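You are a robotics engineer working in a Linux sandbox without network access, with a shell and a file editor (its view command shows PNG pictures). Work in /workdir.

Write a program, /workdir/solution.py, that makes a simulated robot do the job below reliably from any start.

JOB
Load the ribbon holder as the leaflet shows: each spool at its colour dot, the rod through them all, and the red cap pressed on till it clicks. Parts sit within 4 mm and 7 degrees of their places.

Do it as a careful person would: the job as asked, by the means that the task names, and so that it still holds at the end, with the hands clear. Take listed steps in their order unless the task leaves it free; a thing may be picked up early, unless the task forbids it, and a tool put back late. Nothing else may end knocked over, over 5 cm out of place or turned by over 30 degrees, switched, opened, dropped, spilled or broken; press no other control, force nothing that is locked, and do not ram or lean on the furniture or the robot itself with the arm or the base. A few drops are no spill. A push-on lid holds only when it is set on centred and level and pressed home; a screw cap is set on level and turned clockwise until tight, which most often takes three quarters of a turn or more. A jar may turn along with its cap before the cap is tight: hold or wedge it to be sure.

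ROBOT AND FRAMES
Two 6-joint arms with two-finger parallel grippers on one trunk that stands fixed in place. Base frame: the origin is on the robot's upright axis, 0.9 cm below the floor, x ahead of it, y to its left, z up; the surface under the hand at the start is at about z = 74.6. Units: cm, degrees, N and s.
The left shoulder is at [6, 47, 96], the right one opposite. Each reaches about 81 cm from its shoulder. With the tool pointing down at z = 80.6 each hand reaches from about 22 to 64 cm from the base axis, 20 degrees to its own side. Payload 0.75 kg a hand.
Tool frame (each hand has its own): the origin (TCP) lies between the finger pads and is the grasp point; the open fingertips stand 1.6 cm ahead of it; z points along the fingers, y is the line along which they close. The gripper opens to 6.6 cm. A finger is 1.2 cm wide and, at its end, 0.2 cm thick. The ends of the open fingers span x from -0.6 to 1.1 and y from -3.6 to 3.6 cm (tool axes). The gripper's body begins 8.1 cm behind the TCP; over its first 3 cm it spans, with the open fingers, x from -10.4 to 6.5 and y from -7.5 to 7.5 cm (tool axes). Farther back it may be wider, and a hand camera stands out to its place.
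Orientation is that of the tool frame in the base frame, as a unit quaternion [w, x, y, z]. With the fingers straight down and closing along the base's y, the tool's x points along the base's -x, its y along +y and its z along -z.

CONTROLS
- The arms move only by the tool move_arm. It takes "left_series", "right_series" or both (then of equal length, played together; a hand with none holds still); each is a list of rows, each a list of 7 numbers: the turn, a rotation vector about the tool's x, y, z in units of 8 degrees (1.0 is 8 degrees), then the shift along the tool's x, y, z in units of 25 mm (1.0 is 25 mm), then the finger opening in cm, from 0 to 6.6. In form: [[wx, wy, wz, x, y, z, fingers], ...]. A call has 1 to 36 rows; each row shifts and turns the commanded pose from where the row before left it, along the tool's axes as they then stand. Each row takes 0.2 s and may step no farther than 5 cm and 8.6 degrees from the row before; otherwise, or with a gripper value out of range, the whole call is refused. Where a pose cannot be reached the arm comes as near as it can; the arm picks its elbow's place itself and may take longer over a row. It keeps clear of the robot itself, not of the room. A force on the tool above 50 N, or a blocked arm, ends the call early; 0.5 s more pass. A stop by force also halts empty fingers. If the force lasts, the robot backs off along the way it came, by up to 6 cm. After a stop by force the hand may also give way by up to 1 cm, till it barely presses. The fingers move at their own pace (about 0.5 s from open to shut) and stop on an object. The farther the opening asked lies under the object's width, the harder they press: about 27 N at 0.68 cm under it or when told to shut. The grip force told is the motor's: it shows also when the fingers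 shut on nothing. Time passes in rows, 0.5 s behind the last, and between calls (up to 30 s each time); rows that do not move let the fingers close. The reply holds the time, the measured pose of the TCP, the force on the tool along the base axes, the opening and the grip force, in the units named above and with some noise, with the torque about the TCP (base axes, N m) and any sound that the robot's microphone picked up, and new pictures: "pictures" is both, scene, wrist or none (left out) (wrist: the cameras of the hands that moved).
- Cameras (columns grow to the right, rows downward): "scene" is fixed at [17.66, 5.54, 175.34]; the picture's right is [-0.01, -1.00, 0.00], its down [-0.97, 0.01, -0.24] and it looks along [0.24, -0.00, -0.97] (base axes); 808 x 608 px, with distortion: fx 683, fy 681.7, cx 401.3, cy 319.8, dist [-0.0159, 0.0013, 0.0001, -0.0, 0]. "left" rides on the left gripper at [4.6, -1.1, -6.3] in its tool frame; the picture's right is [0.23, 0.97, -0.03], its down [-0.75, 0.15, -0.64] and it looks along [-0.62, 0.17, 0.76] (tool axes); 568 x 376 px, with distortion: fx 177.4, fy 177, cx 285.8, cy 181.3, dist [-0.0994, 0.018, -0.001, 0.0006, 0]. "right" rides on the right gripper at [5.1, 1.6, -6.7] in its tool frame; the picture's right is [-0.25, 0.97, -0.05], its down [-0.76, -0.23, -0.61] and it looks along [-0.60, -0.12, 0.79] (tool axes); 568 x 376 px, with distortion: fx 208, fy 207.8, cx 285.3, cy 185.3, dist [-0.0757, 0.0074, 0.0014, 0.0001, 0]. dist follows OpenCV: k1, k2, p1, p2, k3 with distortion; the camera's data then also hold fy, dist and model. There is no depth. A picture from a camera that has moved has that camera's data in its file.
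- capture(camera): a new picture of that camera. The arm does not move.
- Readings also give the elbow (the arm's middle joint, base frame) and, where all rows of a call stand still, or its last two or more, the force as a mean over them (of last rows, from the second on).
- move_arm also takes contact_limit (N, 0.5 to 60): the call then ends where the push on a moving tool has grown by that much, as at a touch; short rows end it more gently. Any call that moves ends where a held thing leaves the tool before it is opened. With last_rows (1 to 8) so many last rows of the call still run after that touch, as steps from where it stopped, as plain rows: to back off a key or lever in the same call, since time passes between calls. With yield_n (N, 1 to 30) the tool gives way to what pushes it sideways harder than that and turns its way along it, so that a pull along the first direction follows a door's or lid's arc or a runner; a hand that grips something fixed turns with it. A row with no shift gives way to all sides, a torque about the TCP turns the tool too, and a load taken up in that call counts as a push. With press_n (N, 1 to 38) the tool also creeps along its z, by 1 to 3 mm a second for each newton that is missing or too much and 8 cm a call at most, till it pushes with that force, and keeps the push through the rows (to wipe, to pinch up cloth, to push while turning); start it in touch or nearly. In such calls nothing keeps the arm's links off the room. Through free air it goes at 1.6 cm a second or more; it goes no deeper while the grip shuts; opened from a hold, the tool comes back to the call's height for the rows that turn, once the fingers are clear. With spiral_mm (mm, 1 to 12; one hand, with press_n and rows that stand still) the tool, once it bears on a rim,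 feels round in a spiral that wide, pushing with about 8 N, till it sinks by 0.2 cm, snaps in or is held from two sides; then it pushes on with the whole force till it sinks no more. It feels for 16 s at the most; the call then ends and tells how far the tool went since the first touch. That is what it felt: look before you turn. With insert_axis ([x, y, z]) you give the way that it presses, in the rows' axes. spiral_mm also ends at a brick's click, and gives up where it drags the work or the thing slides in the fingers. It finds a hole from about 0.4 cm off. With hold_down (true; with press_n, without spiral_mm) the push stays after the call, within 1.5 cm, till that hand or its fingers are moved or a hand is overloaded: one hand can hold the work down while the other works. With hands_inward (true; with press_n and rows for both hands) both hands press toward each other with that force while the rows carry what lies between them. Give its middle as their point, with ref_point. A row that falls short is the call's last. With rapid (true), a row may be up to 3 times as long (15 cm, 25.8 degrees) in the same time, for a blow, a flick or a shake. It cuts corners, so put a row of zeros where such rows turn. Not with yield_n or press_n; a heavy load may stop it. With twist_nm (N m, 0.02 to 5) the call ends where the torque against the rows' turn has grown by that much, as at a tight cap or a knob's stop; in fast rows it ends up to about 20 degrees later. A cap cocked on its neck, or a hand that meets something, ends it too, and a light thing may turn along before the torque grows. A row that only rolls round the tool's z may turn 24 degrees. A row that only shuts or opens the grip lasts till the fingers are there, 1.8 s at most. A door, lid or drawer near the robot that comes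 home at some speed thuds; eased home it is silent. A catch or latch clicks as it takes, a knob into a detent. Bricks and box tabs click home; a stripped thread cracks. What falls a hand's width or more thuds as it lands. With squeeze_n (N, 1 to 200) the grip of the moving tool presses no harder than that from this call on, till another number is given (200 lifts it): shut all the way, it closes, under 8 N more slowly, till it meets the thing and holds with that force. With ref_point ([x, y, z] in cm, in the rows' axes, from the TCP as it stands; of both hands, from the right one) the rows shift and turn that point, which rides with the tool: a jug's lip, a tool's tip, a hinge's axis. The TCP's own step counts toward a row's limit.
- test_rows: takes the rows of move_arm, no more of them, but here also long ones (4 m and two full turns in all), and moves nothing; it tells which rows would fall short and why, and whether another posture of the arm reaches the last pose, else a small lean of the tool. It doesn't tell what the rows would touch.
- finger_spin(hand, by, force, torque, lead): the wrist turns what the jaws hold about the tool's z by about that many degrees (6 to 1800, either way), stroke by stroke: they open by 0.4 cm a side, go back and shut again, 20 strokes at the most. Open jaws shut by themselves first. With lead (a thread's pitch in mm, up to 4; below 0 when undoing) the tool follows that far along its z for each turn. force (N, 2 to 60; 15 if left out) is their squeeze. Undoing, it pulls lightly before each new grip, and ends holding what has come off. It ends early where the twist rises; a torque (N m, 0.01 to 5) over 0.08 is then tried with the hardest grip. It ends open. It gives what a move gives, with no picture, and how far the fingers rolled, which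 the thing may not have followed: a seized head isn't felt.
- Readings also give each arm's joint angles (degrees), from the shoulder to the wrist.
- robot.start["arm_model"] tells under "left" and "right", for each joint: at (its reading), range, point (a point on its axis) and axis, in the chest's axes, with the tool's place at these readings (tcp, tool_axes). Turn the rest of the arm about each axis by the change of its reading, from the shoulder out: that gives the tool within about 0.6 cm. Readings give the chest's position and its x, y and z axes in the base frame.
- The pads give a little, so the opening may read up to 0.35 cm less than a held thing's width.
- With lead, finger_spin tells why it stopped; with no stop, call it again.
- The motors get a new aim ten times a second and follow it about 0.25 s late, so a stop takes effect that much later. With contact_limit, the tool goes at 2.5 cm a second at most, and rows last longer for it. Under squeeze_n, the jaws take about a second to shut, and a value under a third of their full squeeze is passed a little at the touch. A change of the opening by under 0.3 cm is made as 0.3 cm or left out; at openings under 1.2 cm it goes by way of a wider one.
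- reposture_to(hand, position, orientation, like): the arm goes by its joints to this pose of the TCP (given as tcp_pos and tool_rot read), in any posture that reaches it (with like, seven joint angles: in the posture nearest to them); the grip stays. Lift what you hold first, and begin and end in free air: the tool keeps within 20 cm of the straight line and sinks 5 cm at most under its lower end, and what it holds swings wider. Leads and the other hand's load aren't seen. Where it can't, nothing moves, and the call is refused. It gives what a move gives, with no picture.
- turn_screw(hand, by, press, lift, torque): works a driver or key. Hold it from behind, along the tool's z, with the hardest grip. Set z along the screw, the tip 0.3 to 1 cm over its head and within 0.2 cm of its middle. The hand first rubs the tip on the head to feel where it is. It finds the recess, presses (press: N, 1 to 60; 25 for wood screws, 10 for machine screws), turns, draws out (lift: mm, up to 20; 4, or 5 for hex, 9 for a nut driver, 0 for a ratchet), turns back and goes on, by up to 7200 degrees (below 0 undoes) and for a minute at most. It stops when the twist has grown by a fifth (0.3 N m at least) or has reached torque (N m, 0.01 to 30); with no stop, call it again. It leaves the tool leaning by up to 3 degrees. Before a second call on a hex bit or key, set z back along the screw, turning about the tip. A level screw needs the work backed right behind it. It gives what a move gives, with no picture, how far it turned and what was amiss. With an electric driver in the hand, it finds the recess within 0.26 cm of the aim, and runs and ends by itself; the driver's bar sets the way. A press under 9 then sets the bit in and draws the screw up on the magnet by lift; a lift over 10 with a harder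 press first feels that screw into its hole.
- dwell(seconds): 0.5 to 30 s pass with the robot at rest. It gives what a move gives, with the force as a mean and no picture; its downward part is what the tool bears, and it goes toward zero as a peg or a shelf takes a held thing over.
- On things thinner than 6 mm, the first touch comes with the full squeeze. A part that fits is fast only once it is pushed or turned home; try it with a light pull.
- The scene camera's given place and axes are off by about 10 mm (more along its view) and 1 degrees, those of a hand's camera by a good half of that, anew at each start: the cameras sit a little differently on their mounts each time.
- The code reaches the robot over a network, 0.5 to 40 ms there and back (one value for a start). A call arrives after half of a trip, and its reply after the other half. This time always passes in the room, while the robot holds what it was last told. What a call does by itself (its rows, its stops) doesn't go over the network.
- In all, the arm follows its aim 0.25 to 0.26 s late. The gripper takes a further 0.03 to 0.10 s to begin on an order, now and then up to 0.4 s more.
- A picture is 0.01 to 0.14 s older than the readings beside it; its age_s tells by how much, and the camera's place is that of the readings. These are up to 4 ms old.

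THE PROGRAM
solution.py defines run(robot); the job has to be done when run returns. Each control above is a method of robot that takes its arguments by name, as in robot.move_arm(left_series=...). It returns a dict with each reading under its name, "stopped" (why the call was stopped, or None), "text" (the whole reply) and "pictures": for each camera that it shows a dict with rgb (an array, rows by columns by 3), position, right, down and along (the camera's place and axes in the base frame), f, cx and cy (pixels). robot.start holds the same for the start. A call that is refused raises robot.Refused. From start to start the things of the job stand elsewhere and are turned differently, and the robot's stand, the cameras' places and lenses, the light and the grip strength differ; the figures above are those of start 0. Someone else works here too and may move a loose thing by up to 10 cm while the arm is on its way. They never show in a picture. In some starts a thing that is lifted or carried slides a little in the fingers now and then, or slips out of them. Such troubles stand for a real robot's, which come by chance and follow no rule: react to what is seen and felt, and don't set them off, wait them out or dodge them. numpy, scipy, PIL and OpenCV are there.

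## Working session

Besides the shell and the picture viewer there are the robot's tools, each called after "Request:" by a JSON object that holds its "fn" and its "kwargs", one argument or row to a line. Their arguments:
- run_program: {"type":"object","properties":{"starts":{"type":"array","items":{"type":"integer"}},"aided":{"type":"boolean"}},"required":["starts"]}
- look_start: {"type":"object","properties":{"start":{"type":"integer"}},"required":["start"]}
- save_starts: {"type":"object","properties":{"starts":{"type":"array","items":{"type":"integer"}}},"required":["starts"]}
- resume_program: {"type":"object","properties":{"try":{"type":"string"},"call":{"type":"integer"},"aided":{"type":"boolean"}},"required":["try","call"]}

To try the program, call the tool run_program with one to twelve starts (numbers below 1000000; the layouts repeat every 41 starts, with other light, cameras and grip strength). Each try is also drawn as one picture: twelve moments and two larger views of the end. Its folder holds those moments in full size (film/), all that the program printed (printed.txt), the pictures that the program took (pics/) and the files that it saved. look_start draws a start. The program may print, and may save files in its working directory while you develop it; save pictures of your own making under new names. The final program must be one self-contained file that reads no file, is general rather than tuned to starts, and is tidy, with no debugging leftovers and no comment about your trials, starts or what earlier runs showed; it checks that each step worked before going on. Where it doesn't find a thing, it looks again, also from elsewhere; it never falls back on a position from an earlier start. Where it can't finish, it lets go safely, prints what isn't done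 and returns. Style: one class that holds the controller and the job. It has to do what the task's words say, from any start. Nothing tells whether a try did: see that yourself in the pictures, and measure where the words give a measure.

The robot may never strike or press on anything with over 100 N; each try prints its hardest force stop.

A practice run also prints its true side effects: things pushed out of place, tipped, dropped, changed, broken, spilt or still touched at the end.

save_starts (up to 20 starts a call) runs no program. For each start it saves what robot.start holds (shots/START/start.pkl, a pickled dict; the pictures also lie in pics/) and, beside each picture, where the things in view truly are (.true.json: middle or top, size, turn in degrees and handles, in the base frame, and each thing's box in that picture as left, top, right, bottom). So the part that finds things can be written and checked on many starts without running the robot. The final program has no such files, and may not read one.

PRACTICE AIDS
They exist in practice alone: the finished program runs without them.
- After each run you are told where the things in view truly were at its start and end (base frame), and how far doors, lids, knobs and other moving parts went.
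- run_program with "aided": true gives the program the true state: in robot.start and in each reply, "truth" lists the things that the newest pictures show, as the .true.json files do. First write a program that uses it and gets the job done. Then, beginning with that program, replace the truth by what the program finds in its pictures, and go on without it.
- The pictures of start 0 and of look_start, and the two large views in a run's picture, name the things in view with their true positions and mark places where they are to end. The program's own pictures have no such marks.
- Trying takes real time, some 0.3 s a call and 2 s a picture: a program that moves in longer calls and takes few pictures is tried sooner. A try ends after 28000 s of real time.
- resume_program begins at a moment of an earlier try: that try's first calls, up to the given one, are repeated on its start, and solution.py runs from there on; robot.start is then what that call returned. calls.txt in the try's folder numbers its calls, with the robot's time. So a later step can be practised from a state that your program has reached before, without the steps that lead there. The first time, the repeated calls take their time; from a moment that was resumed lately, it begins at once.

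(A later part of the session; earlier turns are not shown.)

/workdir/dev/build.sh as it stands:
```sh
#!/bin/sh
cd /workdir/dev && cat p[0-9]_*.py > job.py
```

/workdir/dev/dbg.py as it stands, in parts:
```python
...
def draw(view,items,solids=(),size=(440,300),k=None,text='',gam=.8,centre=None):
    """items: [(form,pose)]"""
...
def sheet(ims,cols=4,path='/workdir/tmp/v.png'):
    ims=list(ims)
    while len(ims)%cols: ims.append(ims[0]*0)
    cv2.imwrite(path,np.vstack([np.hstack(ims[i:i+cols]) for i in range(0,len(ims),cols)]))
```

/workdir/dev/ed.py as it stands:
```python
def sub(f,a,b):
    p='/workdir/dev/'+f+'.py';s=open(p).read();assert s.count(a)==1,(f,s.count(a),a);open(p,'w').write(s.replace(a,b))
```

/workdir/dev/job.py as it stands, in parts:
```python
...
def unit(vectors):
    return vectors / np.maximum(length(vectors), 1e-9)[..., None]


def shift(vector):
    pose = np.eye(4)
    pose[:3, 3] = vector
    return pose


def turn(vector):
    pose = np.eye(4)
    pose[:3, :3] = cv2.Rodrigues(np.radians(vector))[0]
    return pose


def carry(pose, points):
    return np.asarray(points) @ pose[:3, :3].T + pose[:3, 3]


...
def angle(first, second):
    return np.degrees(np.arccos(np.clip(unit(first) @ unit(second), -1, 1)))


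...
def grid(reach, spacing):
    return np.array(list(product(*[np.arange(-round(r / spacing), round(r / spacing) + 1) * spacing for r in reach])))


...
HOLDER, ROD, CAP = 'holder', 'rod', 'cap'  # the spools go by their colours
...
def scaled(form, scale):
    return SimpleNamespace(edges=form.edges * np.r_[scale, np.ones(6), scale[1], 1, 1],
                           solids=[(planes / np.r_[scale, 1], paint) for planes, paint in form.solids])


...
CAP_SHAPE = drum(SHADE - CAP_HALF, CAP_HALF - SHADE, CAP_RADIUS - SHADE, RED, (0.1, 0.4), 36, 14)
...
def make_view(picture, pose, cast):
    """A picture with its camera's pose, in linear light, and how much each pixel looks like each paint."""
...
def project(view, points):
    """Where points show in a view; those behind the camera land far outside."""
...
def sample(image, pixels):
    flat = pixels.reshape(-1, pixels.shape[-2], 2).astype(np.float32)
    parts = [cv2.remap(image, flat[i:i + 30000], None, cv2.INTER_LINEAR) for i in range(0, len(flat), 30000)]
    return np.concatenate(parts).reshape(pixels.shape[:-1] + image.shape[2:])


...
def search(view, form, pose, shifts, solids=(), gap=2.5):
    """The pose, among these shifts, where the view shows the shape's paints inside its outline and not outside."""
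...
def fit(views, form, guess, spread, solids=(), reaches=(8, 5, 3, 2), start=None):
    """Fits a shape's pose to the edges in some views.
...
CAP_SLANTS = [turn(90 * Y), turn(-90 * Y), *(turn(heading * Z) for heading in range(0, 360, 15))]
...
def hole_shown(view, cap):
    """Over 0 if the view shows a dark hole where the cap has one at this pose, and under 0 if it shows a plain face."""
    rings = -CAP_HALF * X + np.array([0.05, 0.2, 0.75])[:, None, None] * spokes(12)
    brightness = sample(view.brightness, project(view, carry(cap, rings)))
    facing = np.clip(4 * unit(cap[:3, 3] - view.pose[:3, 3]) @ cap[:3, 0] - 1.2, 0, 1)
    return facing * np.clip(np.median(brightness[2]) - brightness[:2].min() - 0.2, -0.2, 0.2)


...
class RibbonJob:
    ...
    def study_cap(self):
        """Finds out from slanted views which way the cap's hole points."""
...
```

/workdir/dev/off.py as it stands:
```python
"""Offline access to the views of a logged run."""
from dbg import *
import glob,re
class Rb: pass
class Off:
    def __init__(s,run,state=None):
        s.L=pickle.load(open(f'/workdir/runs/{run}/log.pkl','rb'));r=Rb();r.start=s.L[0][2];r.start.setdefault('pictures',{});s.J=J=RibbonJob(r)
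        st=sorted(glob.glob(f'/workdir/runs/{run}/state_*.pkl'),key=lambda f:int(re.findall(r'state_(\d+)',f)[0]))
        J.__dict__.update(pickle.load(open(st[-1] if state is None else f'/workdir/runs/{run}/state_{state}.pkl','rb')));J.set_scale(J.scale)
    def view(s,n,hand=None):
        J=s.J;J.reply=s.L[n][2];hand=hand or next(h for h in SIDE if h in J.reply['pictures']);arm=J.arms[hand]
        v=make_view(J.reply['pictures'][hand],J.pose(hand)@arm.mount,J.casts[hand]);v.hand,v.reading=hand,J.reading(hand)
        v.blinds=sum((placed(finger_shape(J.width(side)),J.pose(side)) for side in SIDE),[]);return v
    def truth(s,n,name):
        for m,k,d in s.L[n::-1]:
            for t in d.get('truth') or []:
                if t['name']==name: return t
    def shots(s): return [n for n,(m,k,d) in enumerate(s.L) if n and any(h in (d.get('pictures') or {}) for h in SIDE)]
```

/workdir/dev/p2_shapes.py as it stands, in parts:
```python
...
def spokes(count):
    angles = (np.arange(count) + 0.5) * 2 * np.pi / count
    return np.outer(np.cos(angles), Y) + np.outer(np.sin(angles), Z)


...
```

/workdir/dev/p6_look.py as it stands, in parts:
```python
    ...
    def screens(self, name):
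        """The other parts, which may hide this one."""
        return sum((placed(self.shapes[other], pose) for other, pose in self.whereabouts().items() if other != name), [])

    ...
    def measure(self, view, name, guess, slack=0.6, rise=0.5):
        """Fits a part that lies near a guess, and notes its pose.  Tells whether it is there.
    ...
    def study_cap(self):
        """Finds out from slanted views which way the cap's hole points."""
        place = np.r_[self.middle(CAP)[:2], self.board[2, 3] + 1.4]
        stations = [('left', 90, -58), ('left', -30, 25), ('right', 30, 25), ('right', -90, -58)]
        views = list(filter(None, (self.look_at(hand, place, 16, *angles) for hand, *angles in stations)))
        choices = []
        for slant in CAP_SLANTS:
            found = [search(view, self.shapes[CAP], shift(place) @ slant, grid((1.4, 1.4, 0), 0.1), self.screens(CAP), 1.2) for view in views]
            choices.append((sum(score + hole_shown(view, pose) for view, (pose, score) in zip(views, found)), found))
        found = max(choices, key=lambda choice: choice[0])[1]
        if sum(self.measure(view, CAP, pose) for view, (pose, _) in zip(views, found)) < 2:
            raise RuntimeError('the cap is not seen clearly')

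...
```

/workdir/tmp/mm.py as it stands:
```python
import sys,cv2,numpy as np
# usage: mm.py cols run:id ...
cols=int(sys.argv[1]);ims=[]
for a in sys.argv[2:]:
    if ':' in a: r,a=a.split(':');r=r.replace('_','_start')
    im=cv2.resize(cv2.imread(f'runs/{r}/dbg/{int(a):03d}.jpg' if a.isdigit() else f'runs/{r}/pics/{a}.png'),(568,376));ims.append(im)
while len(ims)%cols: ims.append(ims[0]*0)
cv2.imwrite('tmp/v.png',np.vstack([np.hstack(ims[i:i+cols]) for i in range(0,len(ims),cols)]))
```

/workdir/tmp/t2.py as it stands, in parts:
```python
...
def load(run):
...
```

```bash
cd /workdir && for s in 16 36 25; do grep -v " play(\|stays" runs/014_start$s/log.txt | grep -B5 RAISED | sed 's/^ *//' | cut -c1-170; echo; done; grep -v " play(\|stays" runs/014_start29/log.txt | grep -B32 -A32 RAISED | grep -v "travel\|look_at" | sed 's/^ *//' | cut -c1-170
```

```text
~[148] black ribbon spool [51.6, -16.5, 76.0] -> [50.8, -16.6, 76.0] yaw -29.0 tilt 0
[147] slide(right,[ 51.16 -20.45  80.41]) ..148 miss [-0.31 -0.12 -0.13] [-0.69  0.5  -0.34] F [-9.0, -3.7, 2.9]
~[149] black ribbon spool [50.8, -16.6, 76.0] -> [45.6, -17.0, 76.0] yaw -31.0 tilt 0
[148] settle(right,[ 51.35 -19.41  79.34],[-0.19 -1.04  1.06],0.15) ..149 miss [-0.09 -0.08  0.03] [-0.08  0.38  0.13] F [-7.6, -4.2, 4.1]
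fit 87 c150 black spool 0 0.00 at [ 51.77 -17.13  76.03] ax 141.6/89.7 d [-0. -0.  0.  0.  0.  0.] err [ 6.17 -0.13  0.03] true yaw -31.0 tilt 0
RAISED the black spool is not where it was in pick

[277] slide(left,[48.94  9.32 82.35],0.35) ..278 miss [0.05 0.68 0.03] [-0.1   0.08 -0.03] F [-8.8, 6.8, 0.8]
~[279] ribbon rod [48.9, 0.4, 81.5] -> [48.8, -0.2, 81.4] yaw -1.0 tilt 90
[278] slide(left,[48.89  8.33 82.35],0.35) ..279 miss [ 0.05  1.03 -0.  ] [-0.41 -0.26 -0.55] F [-8.5, 6.6, 0.9]
[279] relax(left)
fit 124 c281 holder 34 0.89 at [48.71  0.35 77.98] ax -92.8/-0.1 d [0.15 0.36 0.21 0.07 0.09 0.06] err [-0.19  0.75  0.43] true yaw -93.0 tilt 0
RAISED the holder is not where it was in push_rod

[69] fetch(0,.,.)
[69] pick(right,0,.,[ 50.16 -35.13  76.31])
[69] travel(right,[ 46.98 -32.47  80.65]) ..70 miss [0.44 0.6  0.44] [-1.96  0.1   0.03] F [1.0, 0.1, 3.2]
~[71] red ribbon spool [49.8, -35.1, 75.4] -> [57.7, -34.9, 75.4] yaw -162.0 tilt 0
fit 48 c71 red spool 14 0.10 at [ 51.51 -34.23  75.32] ax -28.2/81.8 d [-0.    6.76  1.75  0.21  1.56 -0.27] err [-6.19  0.67 -0.08] true yaw -162.0 tilt 0
RAISED the red spool is not where it was in pick

[308] open_to(right,0.87,0.40) -> 1.96
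[309] put_down(right,[ 39.53 -14.54  76.68])
~[310] rod end cap [39.9, -13.6, 75.9] -> [39.5, -13.8, 78.9] yaw -169.0 tilt 90
[309] slide(right,[ 39.14 -14.05  79.79]) ..310 miss [-0.28 -0.15 -0.03] [-0.64  0.55 -0.28] F [7.2, 3.4, -5.0]
~[311] rod end cap [39.5, -13.8, 78.9] -> [39.8, -13.3, 85.8] yaw 40.0 tilt 24
~[312] rod end cap [39.8, -13.3, 85.8] -> [40.2, -13.4, 78.7] yaw 14.0 tilt 5
~[313] rod end cap [40.2, -13.4, 78.7] -> [40.5, -13.4, 76.3] yaw 14.0 tilt 5
[312] slide(right,[ 39.53 -14.54  76.43],0.40) ..313 miss [ 0.14 -0.04 -0.08] [-0.25 -0.43  0.12] F [-6.0, -2.6, 4.9]
[313] relax(right)
[314] release(right)
~[315] rod end cap [40.5, -13.4, 76.2] -> [40.7, -13.4, 75.9] yaw 13.0 tilt 0
[314] open_to(right,3.56,0.31) -> 3.57
[315] slide(right,[ 39.66 -15.98  80.78]) ..316 miss [0.04 0.14 0.02] [0.11 0.03 0.13] F [7.0, 3.6, -5.8]
[316] find(cap)
fit 135 c318 cap 31 0.49 at [ 39.95 -13.52  75.54] ax -88.6/0.3 d [-0.    0.32  1.52 -0.06  0.31 -0.38] err [-0.75 -0.12 -0.36] true yaw 13.0 tilt 0
[318] study_cap()
fit 136 c328 cap 63 1.00 at [ 40.   -13.17  75.99] ax 92.2/88.8 d [ 0.   -0.05  1.17 -0.51 -0.15  0.05] err [-0.7   0.23  0.09] true yaw 13.0 tilt 0
fit 137 c328 cap 61 0.97 at [ 39.43 -13.14  76.01] ax 102.7/89.7 d [ 0.   -0.06  0.26 -0.49 -0.02  0.03] err [-1.27  0.26  0.11] true yaw 13.0 tilt 0
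fit 138 c328 cap 64 1.00 at [ 39.53 -13.65  76.3 ] ax 156.9/89.9 d [ 0.   -0.1   0.04 -0.2  -0.03 -0.08] err [-1.17 -0.25  0.4 ] true yaw 13.0 tilt 0
fit 139 c328 cap 63 0.98 at [ 39.87 -13.99  76.3 ] ax -82.1/89.0 d [ 0.    0.13 -0.98 -0.2   0.03 -0.01] err [-0.83 -0.59  0.4 ] true yaw 13.0 tilt 0
find -> .
RAISED the cap cannot be gripped in fetch
Trouble: the cap cannot be gripped.
[328] work()
[328] missing()
[328] find(holder)
fit 140 c331 holder 133 0.81 at [43.41  2.98 74.84] ax -89.7/-0.2 d [-0.04  0.06 -0.01  0.   -0.03  0.04] err [-0.59 -0.02 -0.05] true yaw -90.0 tilt 0
find -> .
fit 141 c331 rod 47 1.00 at [43.36 10.91 78.67] ax -89.6/-0.3 d [-0.    0.12  0.11  0.01  0.   -0.02] err [-0.58 -0.   -0.17] true yaw 0.0 tilt 90
missing -> ['cap']
[331] fit_cap()
[331] find(cap)
fit 142 c334 cap 61 0.95 at [ 40.12 -13.78  76.62] ax -73.4/88.2 d [ 0.    0.39 -0.79  0.32  0.22 -0.25] err [-0.58 -0.38  0.72] true yaw 13.0 tilt 0
[334] study_cap()
fit 143 c344 cap 64 1.00 at [ 39.99 -13.19  76.08] ax 77.5/87.5 d [-0.    0.54  2.43 -0.42 -0.11  0.02] err [-0.71  0.21  0.18] true yaw 13.0 tilt 0
fit 144 c344 cap 62 0.98 at [ 39.45 -13.19  75.97] ax -94.4/89.3 d [-0.   -0.06 -0.73 -0.53 -0.11 -0.03] err [-1.25  0.21  0.07] true yaw 13.0 tilt 0
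fit 145 c344 cap 61 0.97 at [ 39.51 -13.67  76.31] ax -107.5/89.6 d [-0.   -0.12 -0.37 -0.19  0.01 -0.09] err [-1.19 -0.27  0.41] true yaw 13.0 tilt 0
fit 146 c344 cap 64 1.00 at [ 39.87 -13.98  76.27] ax 7.6/89.7 d [ 0.    0.33  0.04 -0.23 -0.2  -0.06] err [-0.83 -0.58  0.37] true yaw 13.0 tilt 0
find -> .
[344] fetch(cap,['right'],.)
[344] lay_ready(cap,['right'],.)
[344] relocate(cap,.,.,None)
```

```bash
cd /workdir && grep -v " play(\|stays" runs/014_start29/log.txt | grep -B66 RAISED | head -38 | grep -v "travel\|look_at\|slide\|settle" | sed 's/^ *//' | cut -c1-170; rm -f tmp/v.png; python3 tmp/mm.py 3 014_29:128 129 130 131 132 134
```

```text
[285] relax(right)
[286] release(right)
~[287] rod end cap [38.5, -13.6, 75.9] -> [39.8, -13.4, 75.9] yaw 179.0 tilt 90
[286] open_to(right,3.63,0.31) -> 3.65
[288] find(cap)
fit 128 c290 cap 51 0.80 at [ 39.14 -13.62  76.  ] ax -91.2/-0.3 d [ 0.    0.17 -0.92 -0.09  1.36  0.06] err [-0.66 -0.22  0.1 ] true yaw 179.0 tilt 90
[290] study_cap()
fit 129 c300 cap 47 0.73 at [ 39.08 -13.19  76.02] ax -86.5/84.3 d [ 0.    0.35 -5.72 -0.48 -0.18  0.06] err [-0.72  0.21  0.12] true yaw 179.0 tilt 90
fit 130 c300 cap 42 0.66 at [ 37.47 -12.78  76.93] ax 89.7/84.7 d [-0.    0.03  5.3   0.43  0.14  0.37] err [-2.33  0.62  1.03] true yaw 179.0 tilt 90
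fit 131 c300 cap 29 0.45 at [ 38.01 -13.69  76.68] ax -89.6/85.6 d [ 0.    0.03 -4.42  0.18 -0.08  0.33] err [-1.79 -0.29  0.78] true yaw 179.0 tilt 90
fit 132 c300 cap 28 0.44 at [ 39.07 -14.1   76.59] ax 83.0/85.0 d [-0.    0.6   4.94  0.09 -0.09 -0.03] err [-0.73 -0.7   0.69] true yaw 179.0 tilt 90
find -> .
[300] fetch(cap,['right'],.)
[300] lay_ready(cap,['right'],.)
[300] relocate(cap,.,.,None)
[300] pick(right,cap,.,[ 39.15 -14.43  77.61])
fit 133 c303 cap 41 0.64 at [ 39.06 -14.02  75.91] ax 67.7/84.4 d [-0.   -0.05 -1.52 -0.67 -0.02 -0.14] err [-0.74 -0.62  0.01] true yaw 179.0 tilt 90
fit 134 c306 cap 32 0.50 at [ 39.06 -13.72  75.77] ax 87.1/85.2 d [ 0.   -0.02  1.91 -0.11 -0.06 -0.31] err [-0.74 -0.32 -0.13] true yaw 179.0 tilt 90
[308] open_to(right,0.87,0.40) -> 1.96
[309] put_down(right,[ 39.53 -14.54  76.68])
~[310] rod end cap [39.9, -13.6, 75.9] -> [39.5, -13.8, 78.9] yaw -169.0 tilt 90
```

View /workdir/tmp/v.png

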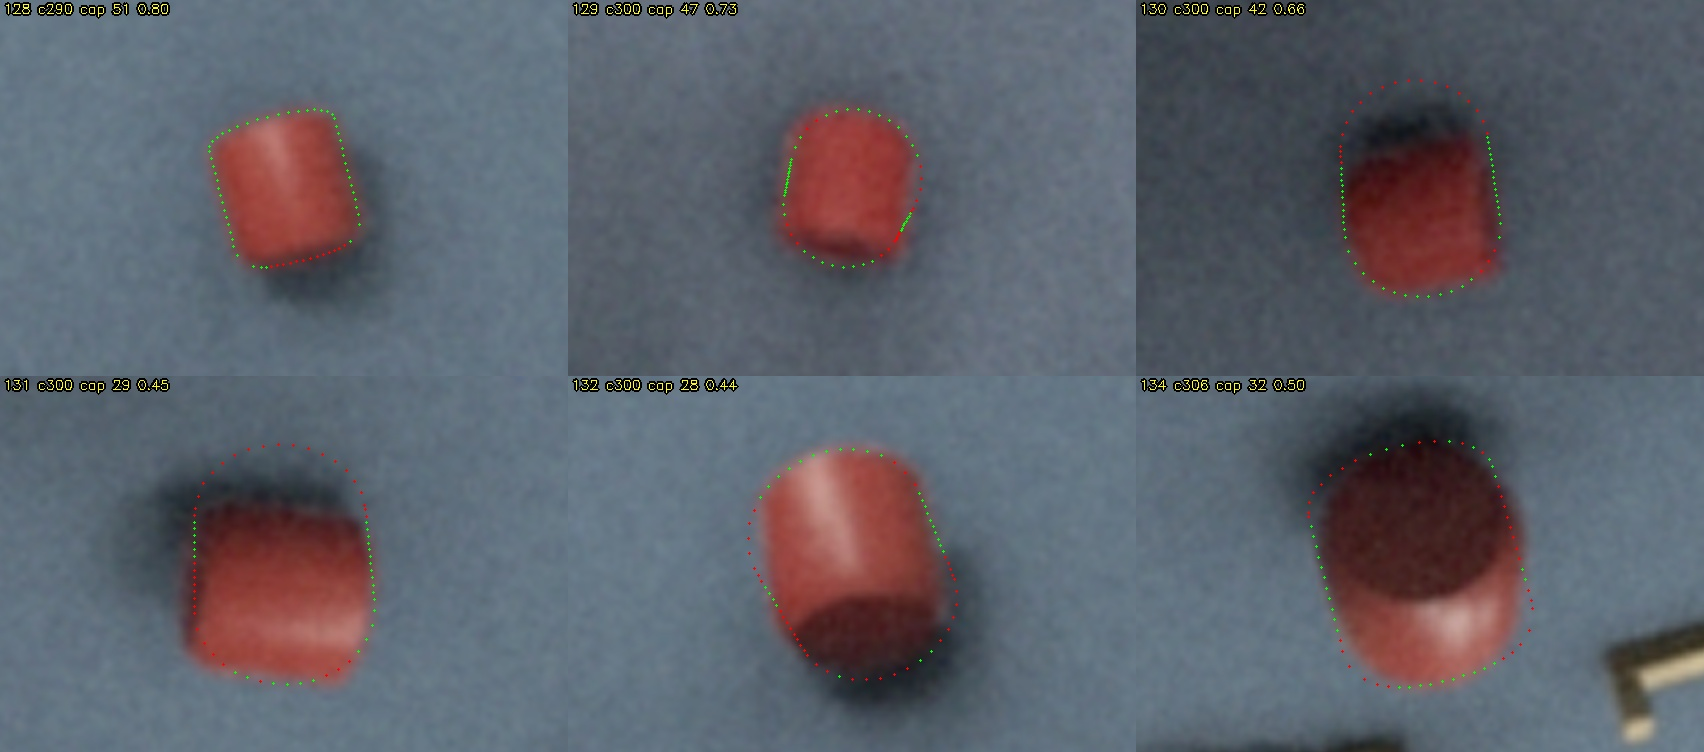

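```bash
cd /workdir && cat > tmp/e.py <<'E'
import sys; sys.path.insert(0,'/workdir/dev')
from ed import sub
sub('p2_shapes','np.array([-16.8, -10.2, 2.1]), CAP: np.array([8.1, -10.75, 1.6])','np.array([-17.1, -10.15, 2.1]), CAP: np.array([8.3, -10.6, 1.6])')
sub('p3_vision','paints=1 / (1 + np.array(gaps) / 0.15), hue=hue, brightness=brightness,','paints=np.uint8(255 / (1 + np.array(gaps) / 0.15)), brightness=brightness,')
sub('p3_vision','column * within] * within','column * within] * within / 255')
E
python3 tmp/e.py && sh dev/build.sh; grep -n "\.hue\|\.paints" dev/job.py | cut -c1-160; cat > tmp/capset.py <<'E'
import sys;sys.path.insert(0,'dev')
from off import *
S=[]
for d in sorted(glob.glob('runs/0*_start*/log.pkl')):
    run=d.split('/')[1]
    if run[:3] not in('009','010','012','014') or not glob.glob(f'runs/{run}/state_*'): continue
    O=Off(run);J=O.J;T=open(f'runs/{run}/log.txt').read().split('\n');sh=O.shots()
    for i,l in enumerate(T):
        if '] study_cap()' not in l: continue
        a=int(re.search(r'\[(\d+)\]',l)[1]);f=next((x for x in T[i:] if re.search(r'fit \d+ c\d+ cap',x)),None)
        if not f: continue
        b=int(re.search(r' c(\d+) ',f)[1]);t=O.truth(b,'rod end cap')
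        if t['centre'][2]-J.board[2,3]>3: continue
        g=next(x for x in T[i::-1] if re.search(r'fit \d+ c\d+ cap',x));p=np.array(re.search(r'at \[(.*?)\]',g)[1].split(),float)
        V=[]
        for n in sh:
            if a<n<=b: v=O.view(n);V.append((O.L[n][2]['pictures'][v.hand],v.pose,J.casts[v.hand],v.blinds))
        S.append((run,a,V,p,J.board[2,3],J.scale,t,re.search(r'ax (\S+)',f)[1]))
pickle.dump(S,open('tmp/capset.pkl','wb'));print(len(S))
E
OMP_NUM_THREADS=1 python3 tmp/capset.py; cat > tmp/capev.py <<'E'
import sys;sys.path.insert(0,'dev')
from off import *
for run,a,V,p,z,sc,t,ax in pickle.load(open('tmp/capset.pkl','rb')):
    views=[]
    for pic,pose,cast,bl in V: v=make_view(pic,pose,cast);v.blinds=bl;views.append(v)
    form=scaled(CAP_SHAPE,sc);place=np.r_[p[:2],z+1.4];sil=[];hole=[];F=[]
    for sl in CAP_SLANTS:
        f=[search(v,form,shift(place)@sl,grid((1.4,1.4,0),.1),(),1.2) for v in views];F.append(f)
        sil.append(sum(s for _,s in f));hole.append(sum(hole_shown(v,q) for v,(q,_) in zip(views,f)))
    sil,hole=np.array(sil),np.array(hole);name=lambda k:['down','up'][k] if k<2 else (k-2)*15
    k=sil.argmax();o=1-k if k<2 else (k-2+12)%24+2
    far=[j for j in range(26) if abs(CAP_SLANTS[j][:3,0]@CAP_SLANTS[k][:3,0])<.75]
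    print(run[:3],run[9:],a,len(views),'true',t['yaw']-90,t['tilt'],'| now',name((sil+hole).argmax()),'sil',name(k),f'{sil[k]:.2f} m{sil[k]-sil[far].max():.2f} o{sil[k]-sil[o]:.2f} hole {hole[k]:.2f} {hole[o]:.2f}',[round(90-angle(v.pose[:3,3]-place,CAP_SLANTS[k][:3,0])) for v in views])
E
OMP_NUM_THREADS=1 python3 tmp/capev.py
```

```text
327:    return view.paints[paint, row * within, column * within] * within / 255
463:    return np.where(in_sight(view, points), np.argmax([sample(paint, pixels) for paint in view.paints], 0), -1)
51
009 0 376 4 true -86.0 90 | now 285 sil 270 2.01 m0.49 o0.08 hole 0.21 -0.13 [-34, -19, 12, 35]
009 13 256 4 true -89.0 90 | now 270 sil 90 2.28 m0.50 o0.00 hole -0.12 0.20 [38, 13, -14, -37]
009 13 285 4 true -269.0 90 | now 270 sil 270 2.19 m0.33 o0.06 hole 0.20 0.02 [-38, -13, 14, 37]
009 14 335 4 true -87.0 90 | now 270 sil 270 1.89 m0.46 o0.00 hole 0.24 -0.15 [-34, -19, 15, 37]
009 19 337 4 true 84.0 90 | now 270 sil 270 2.35 m0.76 o0.04 hole 0.20 -0.10 [-10, -34, 7, 37]
009 27 239 4 true -95.0 90 | now 270 sil 270 2.00 m0.38 o0.06 hole 0.20 -0.06 [-37, -18, 13, 37]
009 27 284 4 true -89.0 90 | now 270 sil 270 1.68 m0.07 o0.05 hole 0.20 -0.00 [-37, -18, 12, 39]
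009 27 308 4 true -88.0 90 | now 270 sil 270 1.66 m0.00 o0.00 hole 0.20 -0.09 [-37, -17, 13, 39]
009 27 332 4 true -88.0 90 | now 270 sil 270 1.68 m0.02 o0.07 hole 0.20 -0.13 [-37, -18, 13, 37]
009 27 357 4 true -87.0 90 | now 270 sil 270 1.67 m0.03 o0.04 hole 0.20 -0.05 [-37, -17, 13, 39]
009 7 284 4 true -84.0 90 | now 285 sil 285 2.00 m0.56 o0.11 hole 0.21 -0.11 [-39, -20, 3, 38]
010 11 354 4 true -94.0 90 | now 270 sil 270 2.10 m0.60 o0.07 hole 0.13 -0.09 [-28, -27, 24, 36]
010 15 285 4 true -96.0 90 | now 270 sil 270 1.86 m0.43 o0.05 hole 0.20 -0.16 [-15, -56, -12, 36]
010 3 304 4 true -87.0 90 | now 270 sil 270 2.06 m0.37 o0.17 hole 0.24 -0.14 [-34, -29, 5, 37]
010 31 262 4 true -91.0 90 | now 270 sil 270 1.84 m0.42 o0.06 hole 0.15 -0.14 [-39, -11, 11, 37]
010 35 268 4 true -96.0 90 | now 270 sil 270 1.98 m0.21 o0.07 hole 0.09 -0.13 [-27, -10, 13, 36]
010 5 318 4 true 89.0 90 | now 270 sil 270 2.05 m0.61 o0.08 hole 0.34 -0.12 [-37, -29, 0, 36]
010 5 349 4 true -269.0 90 | now 270 sil 270 1.70 m0.48 o0.06 hole 0.33 -0.01 [-28, -38, 0, 37]
012 10 319 4 true -97.0 90 | now 270 sil 270 2.04 m0.53 o0.04 hole 0.40 -0.08 [-37, -63, 11, 37]
012 10 346 4 true -90.0 90 | now 270 sil 270 1.63 m0.10 o0.04 hole 0.12 0.12 [-27, -22, 11, 37]
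012 17 319 4 true -47.0 90 | now 315 sil 315 2.45 m0.94 o0.08 hole 0.41 -0.18 [-24, -55, -29, 34]
012 17 346 4 true -91.0 90 | now 270 sil 270 2.03 m0.38 o0.08 hole 0.27 -0.02 [-25, -44, 0, 36]
012 2 278 4 true -89.0 90 | now 270 sil 270 1.91 m0.55 o0.07 hole 0.20 -0.09 [-36, -13, 17, 36]
012 2 306 4 true -90.0 90 | now 270 sil 270 2.10 m0.37 o0.13 hole 0.19 -0.08 [-28, -24, 17, 37]
012 4 304 4 true -88.0 90 | now 270 sil 270 2.60 m1.09 o0.12 hole 0.11 -0.09 [-25, -20, 4, 30]
012 4 331 4 true -91.0 90 | now 270 sil 270 2.46 m0.64 o0.10 hole 0.20 -0.00 [-17, -37, -5, 29]
012 6 258 4 true -85.0 90 | now 270 sil 270 2.29 m0.65 o0.04 hole 0.27 -0.18 [-27, -29, 8, 37]
012 6 284 4 true -91.0 90 | now 270 sil 270 2.03 m0.47 o0.06 hole 0.29 0.02 [-28, -36, 8, 36]
014 12 289 4 true -86.0 90 | now 270 sil 270 2.29 m0.52 o0.15 hole 0.20 -0.08 [-34, -10, 6, 37]
014 12 316 4 true -90.0 90 | now 270 sil 270 2.14 m0.38 o0.06 hole 0.00 0.05 [-6, -10, 6, 35]
014 16 289 4 true -88.0 90 | now 270 sil 270 2.03 m0.47 o0.05 hole 0.20 -0.16 [-39, -12, 17, 37]
014 16 316 4 true -90.0 90 | now 270 sil 270 2.03 m0.22 o0.03 hole 0.20 -0.05 [-40, -12, 17, 37]
014 2 248 4 true -89.0 90 | now 270 sil 270 1.94 m0.60 o0.08 hole 0.20 -0.14 [-35, -14, 17, 37]
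014 2 275 4 true -90.0 90 | now 270 sil 270 2.16 m0.48 o0.11 hole 0.08 -0.13 [-27, -24, 17, 37]
014 25 307 4 true -84.0 90 | now 285 sil 270 2.10 m0.52 o0.10 hole 0.17 -0.13 [-27, -21, 5, 35]
014 25 336 4 true -90.0 90 | now 270 sil 270 1.85 m0.20 o0.11 hole 0.20 -0.12 [-18, -39, 5, 35]
014 29 262 4 true -84.0 90 | now 285 sil 270 2.08 m0.37 o0.06 hole 0.10 -0.12 [-37, -17, 14, 36]
014 29 290 4 true 89.0 90 | now up sil up 1.67 m0.02 o0.02 hole 0.00 -0.67 [72, 45, 45, 52]
014 29 318 4 true -77.0 0 | now up sil up 1.76 m0.38 o0.17 hole 0.00 -0.45 [70, 47, 45, 52]
014 29 334 4 true -77.0 0 | now up sil up 1.72 m0.40 o0.19 hole 0.00 -0.43 [71, 46, 44, 51]
014 29 361 4 true -91.0 90 | now 270 sil 270 1.75 m0.06 o0.05 hole 0.00 0.03 [-18, -15, 12, 36]
014 32 277 4 true -87.0 90 | now 270 sil 270 2.32 m0.40 o0.04 hole 0.20 -0.17 [-38, -11, 9, 36]
014 32 305 4 true 89.0 90 | now 270 sil 270 2.27 m0.51 o0.19 hole 0.00 0.04 [-16, -18, -1, 38]
014 36 317 4 true -86.0 90 | now 270 sil 270 2.23 m0.59 o0.01 hole 0.20 -0.10 [-37, -12, 17, 36]
014 36 344 4 true -91.0 90 | now 270 sil 270 2.41 m0.49 o0.02 hole 0.20 0.02 [-37, -13, 16, 38]
014 37 267 4 true -84.0 90 | now 270 sil 270 2.26 m0.56 o0.11 hole 0.35 -0.00 [-38, -28, 10, 36]
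014 37 296 4 true -90.0 90 | now 270 sil 270 2.16 m0.24 o0.07 hole 0.31 0.14 [-37, -27, 10, 37]
014 39 262 4 true -90.0 90 | now 270 sil 270 2.25 m0.68 o0.16 hole 0.00 -0.13 [-8, -13, -2, 35]
014 39 289 4 true 89.0 90 | now 270 sil 270 1.85 m0.26 o0.13 hole 0.20 -0.02 [-17, -40, -2, 37]
014 8 260 4 true -86.0 90 | now 270 sil 90 2.35 m0.28 o0.01 hole -0.11 0.20 [40, 16, -13, -39]
014 8 288 4 true 89.0 90 | now 270 sil 270 2.11 m0.04 o0.09 hole 0.20 -0.06 [-38, -17, 12, 30]
```

```bash
cd /workdir && cat > tmp/capev.py <<'E'
import sys,time;sys.path.insert(0,'dev')
from off import *
OUT=[]
for run,a,V,p,z,sc,t,ax in pickle.load(open('tmp/capset.pkl','rb'))[int(sys.argv[1])::2]:
    views=[];t0=time.time()
    for pic,pose,cast,bl in V: v=make_view(pic,pose,cast);v.blinds=bl;views.append(v)
    form=scaled(CAP_SHAPE,sc);place=np.r_[p[:2],z+1.4];sil=[];hole=[];sh=[];P=[]
    for sl in CAP_SLANTS:
        f=[search(v,form,shift(place)@sl,grid((1.4,1.4,0),.1),(),2.) for v in views]
        g=[fit([v],form,q,np.array([.01,1,4,.3,.3,.3]),(),(4,2)) for v,(q,_) in zip(views,f)];P.append([x.pose for x in g])
        sil.append(sum(s for _,s in f));sh.append(sum(x.share for x in g));hole.append(sum(hole_shown(v,x.pose) for v,x in zip(views,g)))
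    sil,hole,sh=map(np.array,(sil,hole,sh));name=lambda k:['down','up'][k] if k<2 else (k-2)*15
    true=Z if t['tilt']<45 else turn(((t['yaw']-90)%180+180)*Z)[:3,0];c=np.array([s[:3,0]@true for s in CAP_SLANTS])
    m=lambda s:f'{s[c>.9].max()-s[abs(c)<.75].max():5.2f} {s[c>.9].max()-s[c<-.9].max():5.2f}'
    print(run[:3],run[9:],a,'sil',m(sil),'| share',m(sh),'| sh+hole',m(sh+hole),'| sh+3hole',m(sh+3*hole),'| all',m(sh+3*hole+sil),f'{time.time()-t0:.1f}s',flush=True);OUT.append((run,a,c,sil,sh,hole,P))
pickle.dump(OUT,open(f'tmp/capout{sys.argv[1]}.pkl','wb'))
E
export OMP_NUM_THREADS=1; python3 tmp/capev.py 0 > tmp/a0.txt & python3 tmp/capev.py 1 > tmp/a1.txt; wait; cat tmp/a0.txt tmp/a1.txt | sort -k18 -n | head -14; python3 - <<'E'
import pickle,numpy as np
O=pickle.load(open('/workdir/tmp/capout0.pkl','rb'))+pickle.load(open('/workdir/tmp/capout1.pkl','rb'))
for w in [(1,0,1),(0,1,0),(0,1,1),(0,1,2),(0,1,3),(0,1,5),(1,1,3),(2,1,4)]:
    M=[]
    for run,a,c,sil,sh,hole,P in O: s=w[0]*sil+w[1]*sh+w[2]*hole;M.append((s[c>.9].max()-s[abs(c)<.75].max(),s[c>.9].max()-s[c<-.9].max()))
    print(w,np.sort(M,0)[[0,1,2,5,25]].T.round(2).tolist())
E
```

```text
012 10 346 sil  0.28  0.02 | share  1.27  0.14 | sh+hole  1.43  0.10 | sh+3hole  1.57  0.03 | all  1.83  0.04 1.5s
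014 29 290 sil  0.24  0.11 | share  1.47  0.25 | sh+hole  1.49  0.23 | sh+3hole  1.49  0.20 | all  1.76  0.31 1.5s
014 29 361 sil  0.26  0.08 | share  1.34  0.31 | sh+hole  1.34  0.29 | sh+3hole  1.34  0.24 | all  1.61  0.32 1.4s
014 32 305 sil  0.56  0.15 | share  1.61  0.21 | sh+hole  1.62  0.22 | sh+3hole  1.62  0.24 | all  2.32  0.39 1.4s
014 12 316 sil  0.62  0.18 | share  1.29  0.22 | sh+hole  1.58  0.23 | sh+3hole  1.58  0.25 | all  2.21  0.43 1.5s
014 39 262 sil  0.73  0.10 | share  0.80  0.32 | sh+hole  0.80  0.37 | sh+3hole  0.50  0.47 | all  1.24  0.81 1.4s
010 35 268 sil  0.29  0.06 | share  0.95  0.09 | sh+hole  0.94  0.23 | sh+3hole  0.72  0.50 | all  1.19  0.61 1.4s
010 11 354 sil  0.65  0.07 | share  1.09 -0.03 | sh+hole  1.19  0.17 | sh+3hole  1.37  0.55 | all  2.04  0.63 1.4s
012 4 331 sil  0.63  0.04 | share  1.55  0.19 | sh+hole  1.75  0.38 | sh+3hole  2.15  0.76 | all  2.83  0.80 1.4s
014 2 275 sil  0.61  0.07 | share  1.44  0.08 | sh+hole  1.57  0.31 | sh+3hole  1.82  0.77 | all  2.46  0.84 1.5s
009 13 285 sil  0.47  0.05 | share  1.04  0.17 | sh+hole  1.27  0.37 | sh+3hole  1.67  0.78 | all  2.14  0.83 1.4s
009 27 357 sil  0.23  0.08 | share  0.93  0.12 | sh+hole  1.15  0.34 | sh+3hole  1.08  0.78 | all  1.77  0.86 1.4s
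014 36 344 sil  0.64  0.04 | share  1.65  0.20 | sh+hole  1.85  0.41 | sh+3hole  2.25  0.82 | all  2.95  0.86 1.4s
012 4 304 sil  0.80 -0.00 | share  1.33  0.25 | sh+hole  1.39  0.46 | sh+3hole  1.51  0.86 | all  2.31  0.86 1.5s
(1, 0, 1) [[0.27, 0.27, 0.29, 0.43, 0.69], [-0.02, 0.06, 0.09, 0.2, 0.35]]
(0, 1, 0) [[0.8, 0.85, 0.9, 0.95, 1.28], [-0.08, -0.03, -0.02, 0.02, 0.11]]
(0, 1, 1) [[0.8, 0.94, 1.1, 1.17, 1.45], [0.1, 0.17, 0.22, 0.23, 0.41]]
(0, 1, 2) [[0.78, 0.83, 1.04, 1.14, 1.49], [0.06, 0.22, 0.23, 0.36, 0.71]]
(0, 1, 3) [[0.5, 0.72, 0.84, 0.98, 1.54], [0.03, 0.2, 0.24, 0.47, 0.98]]
(0, 1, 5) [[-0.08, 0.44, 0.49, 0.62, 1.55], [0.17, 0.17, 0.19, 0.57, 1.55]]
(1, 1, 3) [[1.19, 1.24, 1.61, 1.75, 2.25], [0.04, 0.31, 0.32, 0.61, 1.05]]
(2, 1, 4) [[1.54, 1.7, 1.88, 2.2, 2.94], [0.02, 0.38, 0.4, 0.82, 1.39]]
```

```bash
cd /workdir && cat > tmp/capev2.py <<'E'
import sys,time;sys.path.insert(0,'dev')
from off import *
O={(o[0],o[1]):o for k in(0,1) for o in pickle.load(open(f'tmp/capout{k}.pkl','rb'))};R=[];ims=[]
for run,a,V,p,z,sc,t,ax in pickle.load(open('tmp/capset.pkl','rb')):
    _,_,c,sil,sh,hole,P=O[run,a];form=scaled(CAP_SHAPE,sc)
    for i,(pic,pose,cast,bl) in enumerate(V):
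        v=make_view(pic,pose,cast)
        for sign in(1,-1):
            cap=P[np.where(sign*c>.9,sh,-9).argmax()][i];f=unit(cap[:3,3]-pose[:3,3])@cap[:3,0]
            if f<.3: continue
            b=sample(v.brightness,project(v,carry(cap,-CAP_HALF*X+np.array([.05,.2,.7])[:,None,None]*spokes(12))))
            pair=(b[2,:6]+b[2,6:])/2
            R.append((sign,f,np.median(b[2])-b[:2].min(),np.percentile(b[2],25)-b[:2].min(),pair.min()-b[:2].mean(),np.median(b[2])-b[:2].mean(),np.percentile(b[2],25)-b[:2].mean()))
            if (sign<0 and R[-1][2]>.22) or (sign>0 and R[-1][2]<.3): ims.append(draw(v,[(form,cap)],size=(220,220),text=f'{sign} {f:.2f} {R[-1][2]:.2f}'))
R=np.array(R)
for lo,hi in((.3,.45),(.45,1)):
  for s in(1,-1): x=R[(R[:,0]==s)&(R[:,1]>lo)&(R[:,1]<=hi)][:,2:];print(lo,s,len(x),[np.percentile(x[:,k],[0,10,50,90,100]).round(2).tolist() for k in range(5)])
sheet(ims[:18],6)
E
rm -f tmp/v.png; OMP_NUM_THREADS=1 python3 tmp/capev2.py
```

```text
0.3 1 17 [[0.2, 0.23, 0.35, 0.55, 0.62], [0.11, 0.16, 0.26, 0.46, 0.55], [-0.03, 0.0, 0.08, 0.2, 0.34], [0.05, 0.07, 0.16, 0.29, 0.37], [-0.01, 0.02, 0.08, 0.2, 0.32]]
0.3 -1 4 [[0.1, 0.14, 0.23, 0.26, 0.26], [-0.08, -0.05, 0.04, 0.06, 0.07], [-0.03, -0.02, 0.02, 0.03, 0.04], [0.06, 0.08, 0.17, 0.22, 0.23], [-0.12, -0.1, -0.02, 0.03, 0.03]]
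0.45 1 49 [[0.2, 0.34, 0.56, 0.86, 1.05], [0.16, 0.29, 0.53, 0.78, 0.99], [-0.11, 0.04, 0.18, 0.45, 0.78], [-0.03, 0.1, 0.21, 0.47, 0.82], [-0.06, 0.06, 0.18, 0.42, 0.77]]
0.45 -1 57 [[-0.27, 0.02, 0.07, 0.14, 0.23], [-0.33, -0.05, 0.0, 0.05, 0.12], [-0.44, -0.06, 0.01, 0.07, 0.1], [-0.36, -0.0, 0.03, 0.11, 0.17], [-0.41, -0.09, -0.03, 0.02, 0.08]]
```

View /workdir/tmp/v.png

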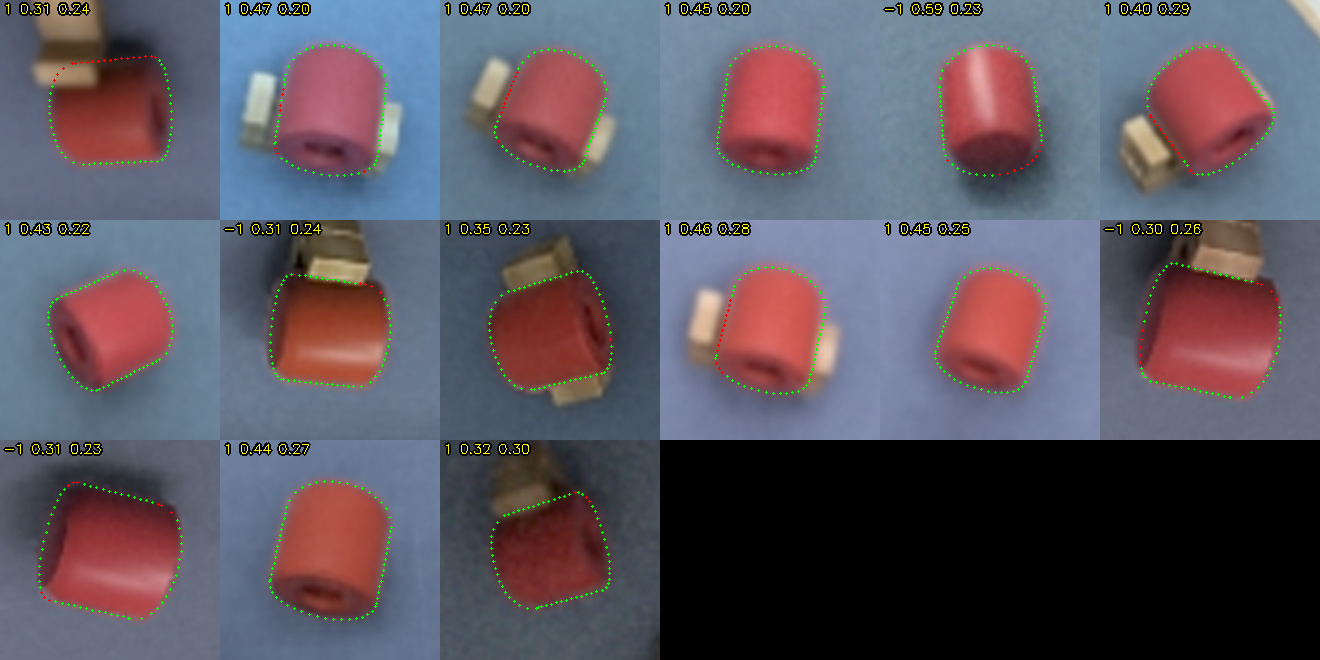

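```bash
cd /workdir && cat > tmp/e.py <<'E'
import sys; sys.path.insert(0,'/workdir/dev')
from ed import sub
sub('p4_spot','[0.05, 0.2, 0.75]','[0.05, 0.2, 0.7]')
sub('p4_spot','''    return facing * np.clip(np.median(brightness[2]) - brightness[:2].min() - 0.2, -0.2, 0.2)
''','''    return facing * np.clip(np.percentile(brightness[2], 25) - brightness[:2].min() - 0.13, -0.15, 0.15)


def match_cap(view, form, guess, solids):
    """How well a view shows the cap's outline and its hole near a guess, and the pose at which it does."""
    start, _ = search(view, form, guess, grid((1.4, 1.4, 0), 0.1), solids, 2)
    found = fit([view], form, start, np.array([0.01, 1, 4, 0.3, 0.3, 0.3]), solids, (4, 2))
    return found.share + 3 * hole_shown(view, found.pose), found.pose
''')
s=open('/workdir/dev/p6_look.py').read()
a=s.index('        choices = []\n        for slant in CAP_SLANTS');b=s.index("            raise RuntimeError('the cap is not seen clearly')")
s=s[:a]+'''        choices = [[match_cap(view, self.shapes[CAP], shift(place) @ slant, self.screens(CAP)) for view in views] for slant in CAP_SLANTS]
        matches = max(choices, key=lambda matches: sum(score for score, _ in matches))
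        if sum(self.measure(view, CAP, pose) for view, (_, pose) in zip(views, matches)) < 2:
'''+s[b:]
open('/workdir/dev/p6_look.py','w').write(s)
E
python3 tmp/e.py && sh dev/build.sh; cat > tmp/capev.py <<'E'
import sys,time;sys.path.insert(0,'dev')
from off import *
M=[]
for run,a,V,p,z,sc,t,ax in pickle.load(open('tmp/capset.pkl','rb')):
    views=[]
    for pic,pose,cast,bl in V: v=make_view(pic,pose,cast);v.blinds=bl;views.append(v)
    form=scaled(CAP_SHAPE,sc);place=np.r_[p[:2],z+1.4]
    s=np.array([sum(match_cap(v,form,shift(place)@sl,())[0] for v in views) for sl in CAP_SLANTS])
    true=Z if t['tilt']<45 else turn(((t['yaw']-90)%180+180)*Z)[:3,0];c=np.array([s[:3,0]@true for s in CAP_SLANTS])
    M.append((s[c>.9].max()-s[abs(c)<.75].max(),s[c>.9].max()-s[c<-.9].max()))
print(np.sort(M,0)[[0,1,2,5,25]].T)
E
OMP_NUM_THREADS=1 python3 tmp/capev.py
```

```text
[[0.8  0.99 1.04 1.24 1.64]
 [0.38 0.43 0.47 0.6  0.97]]
```

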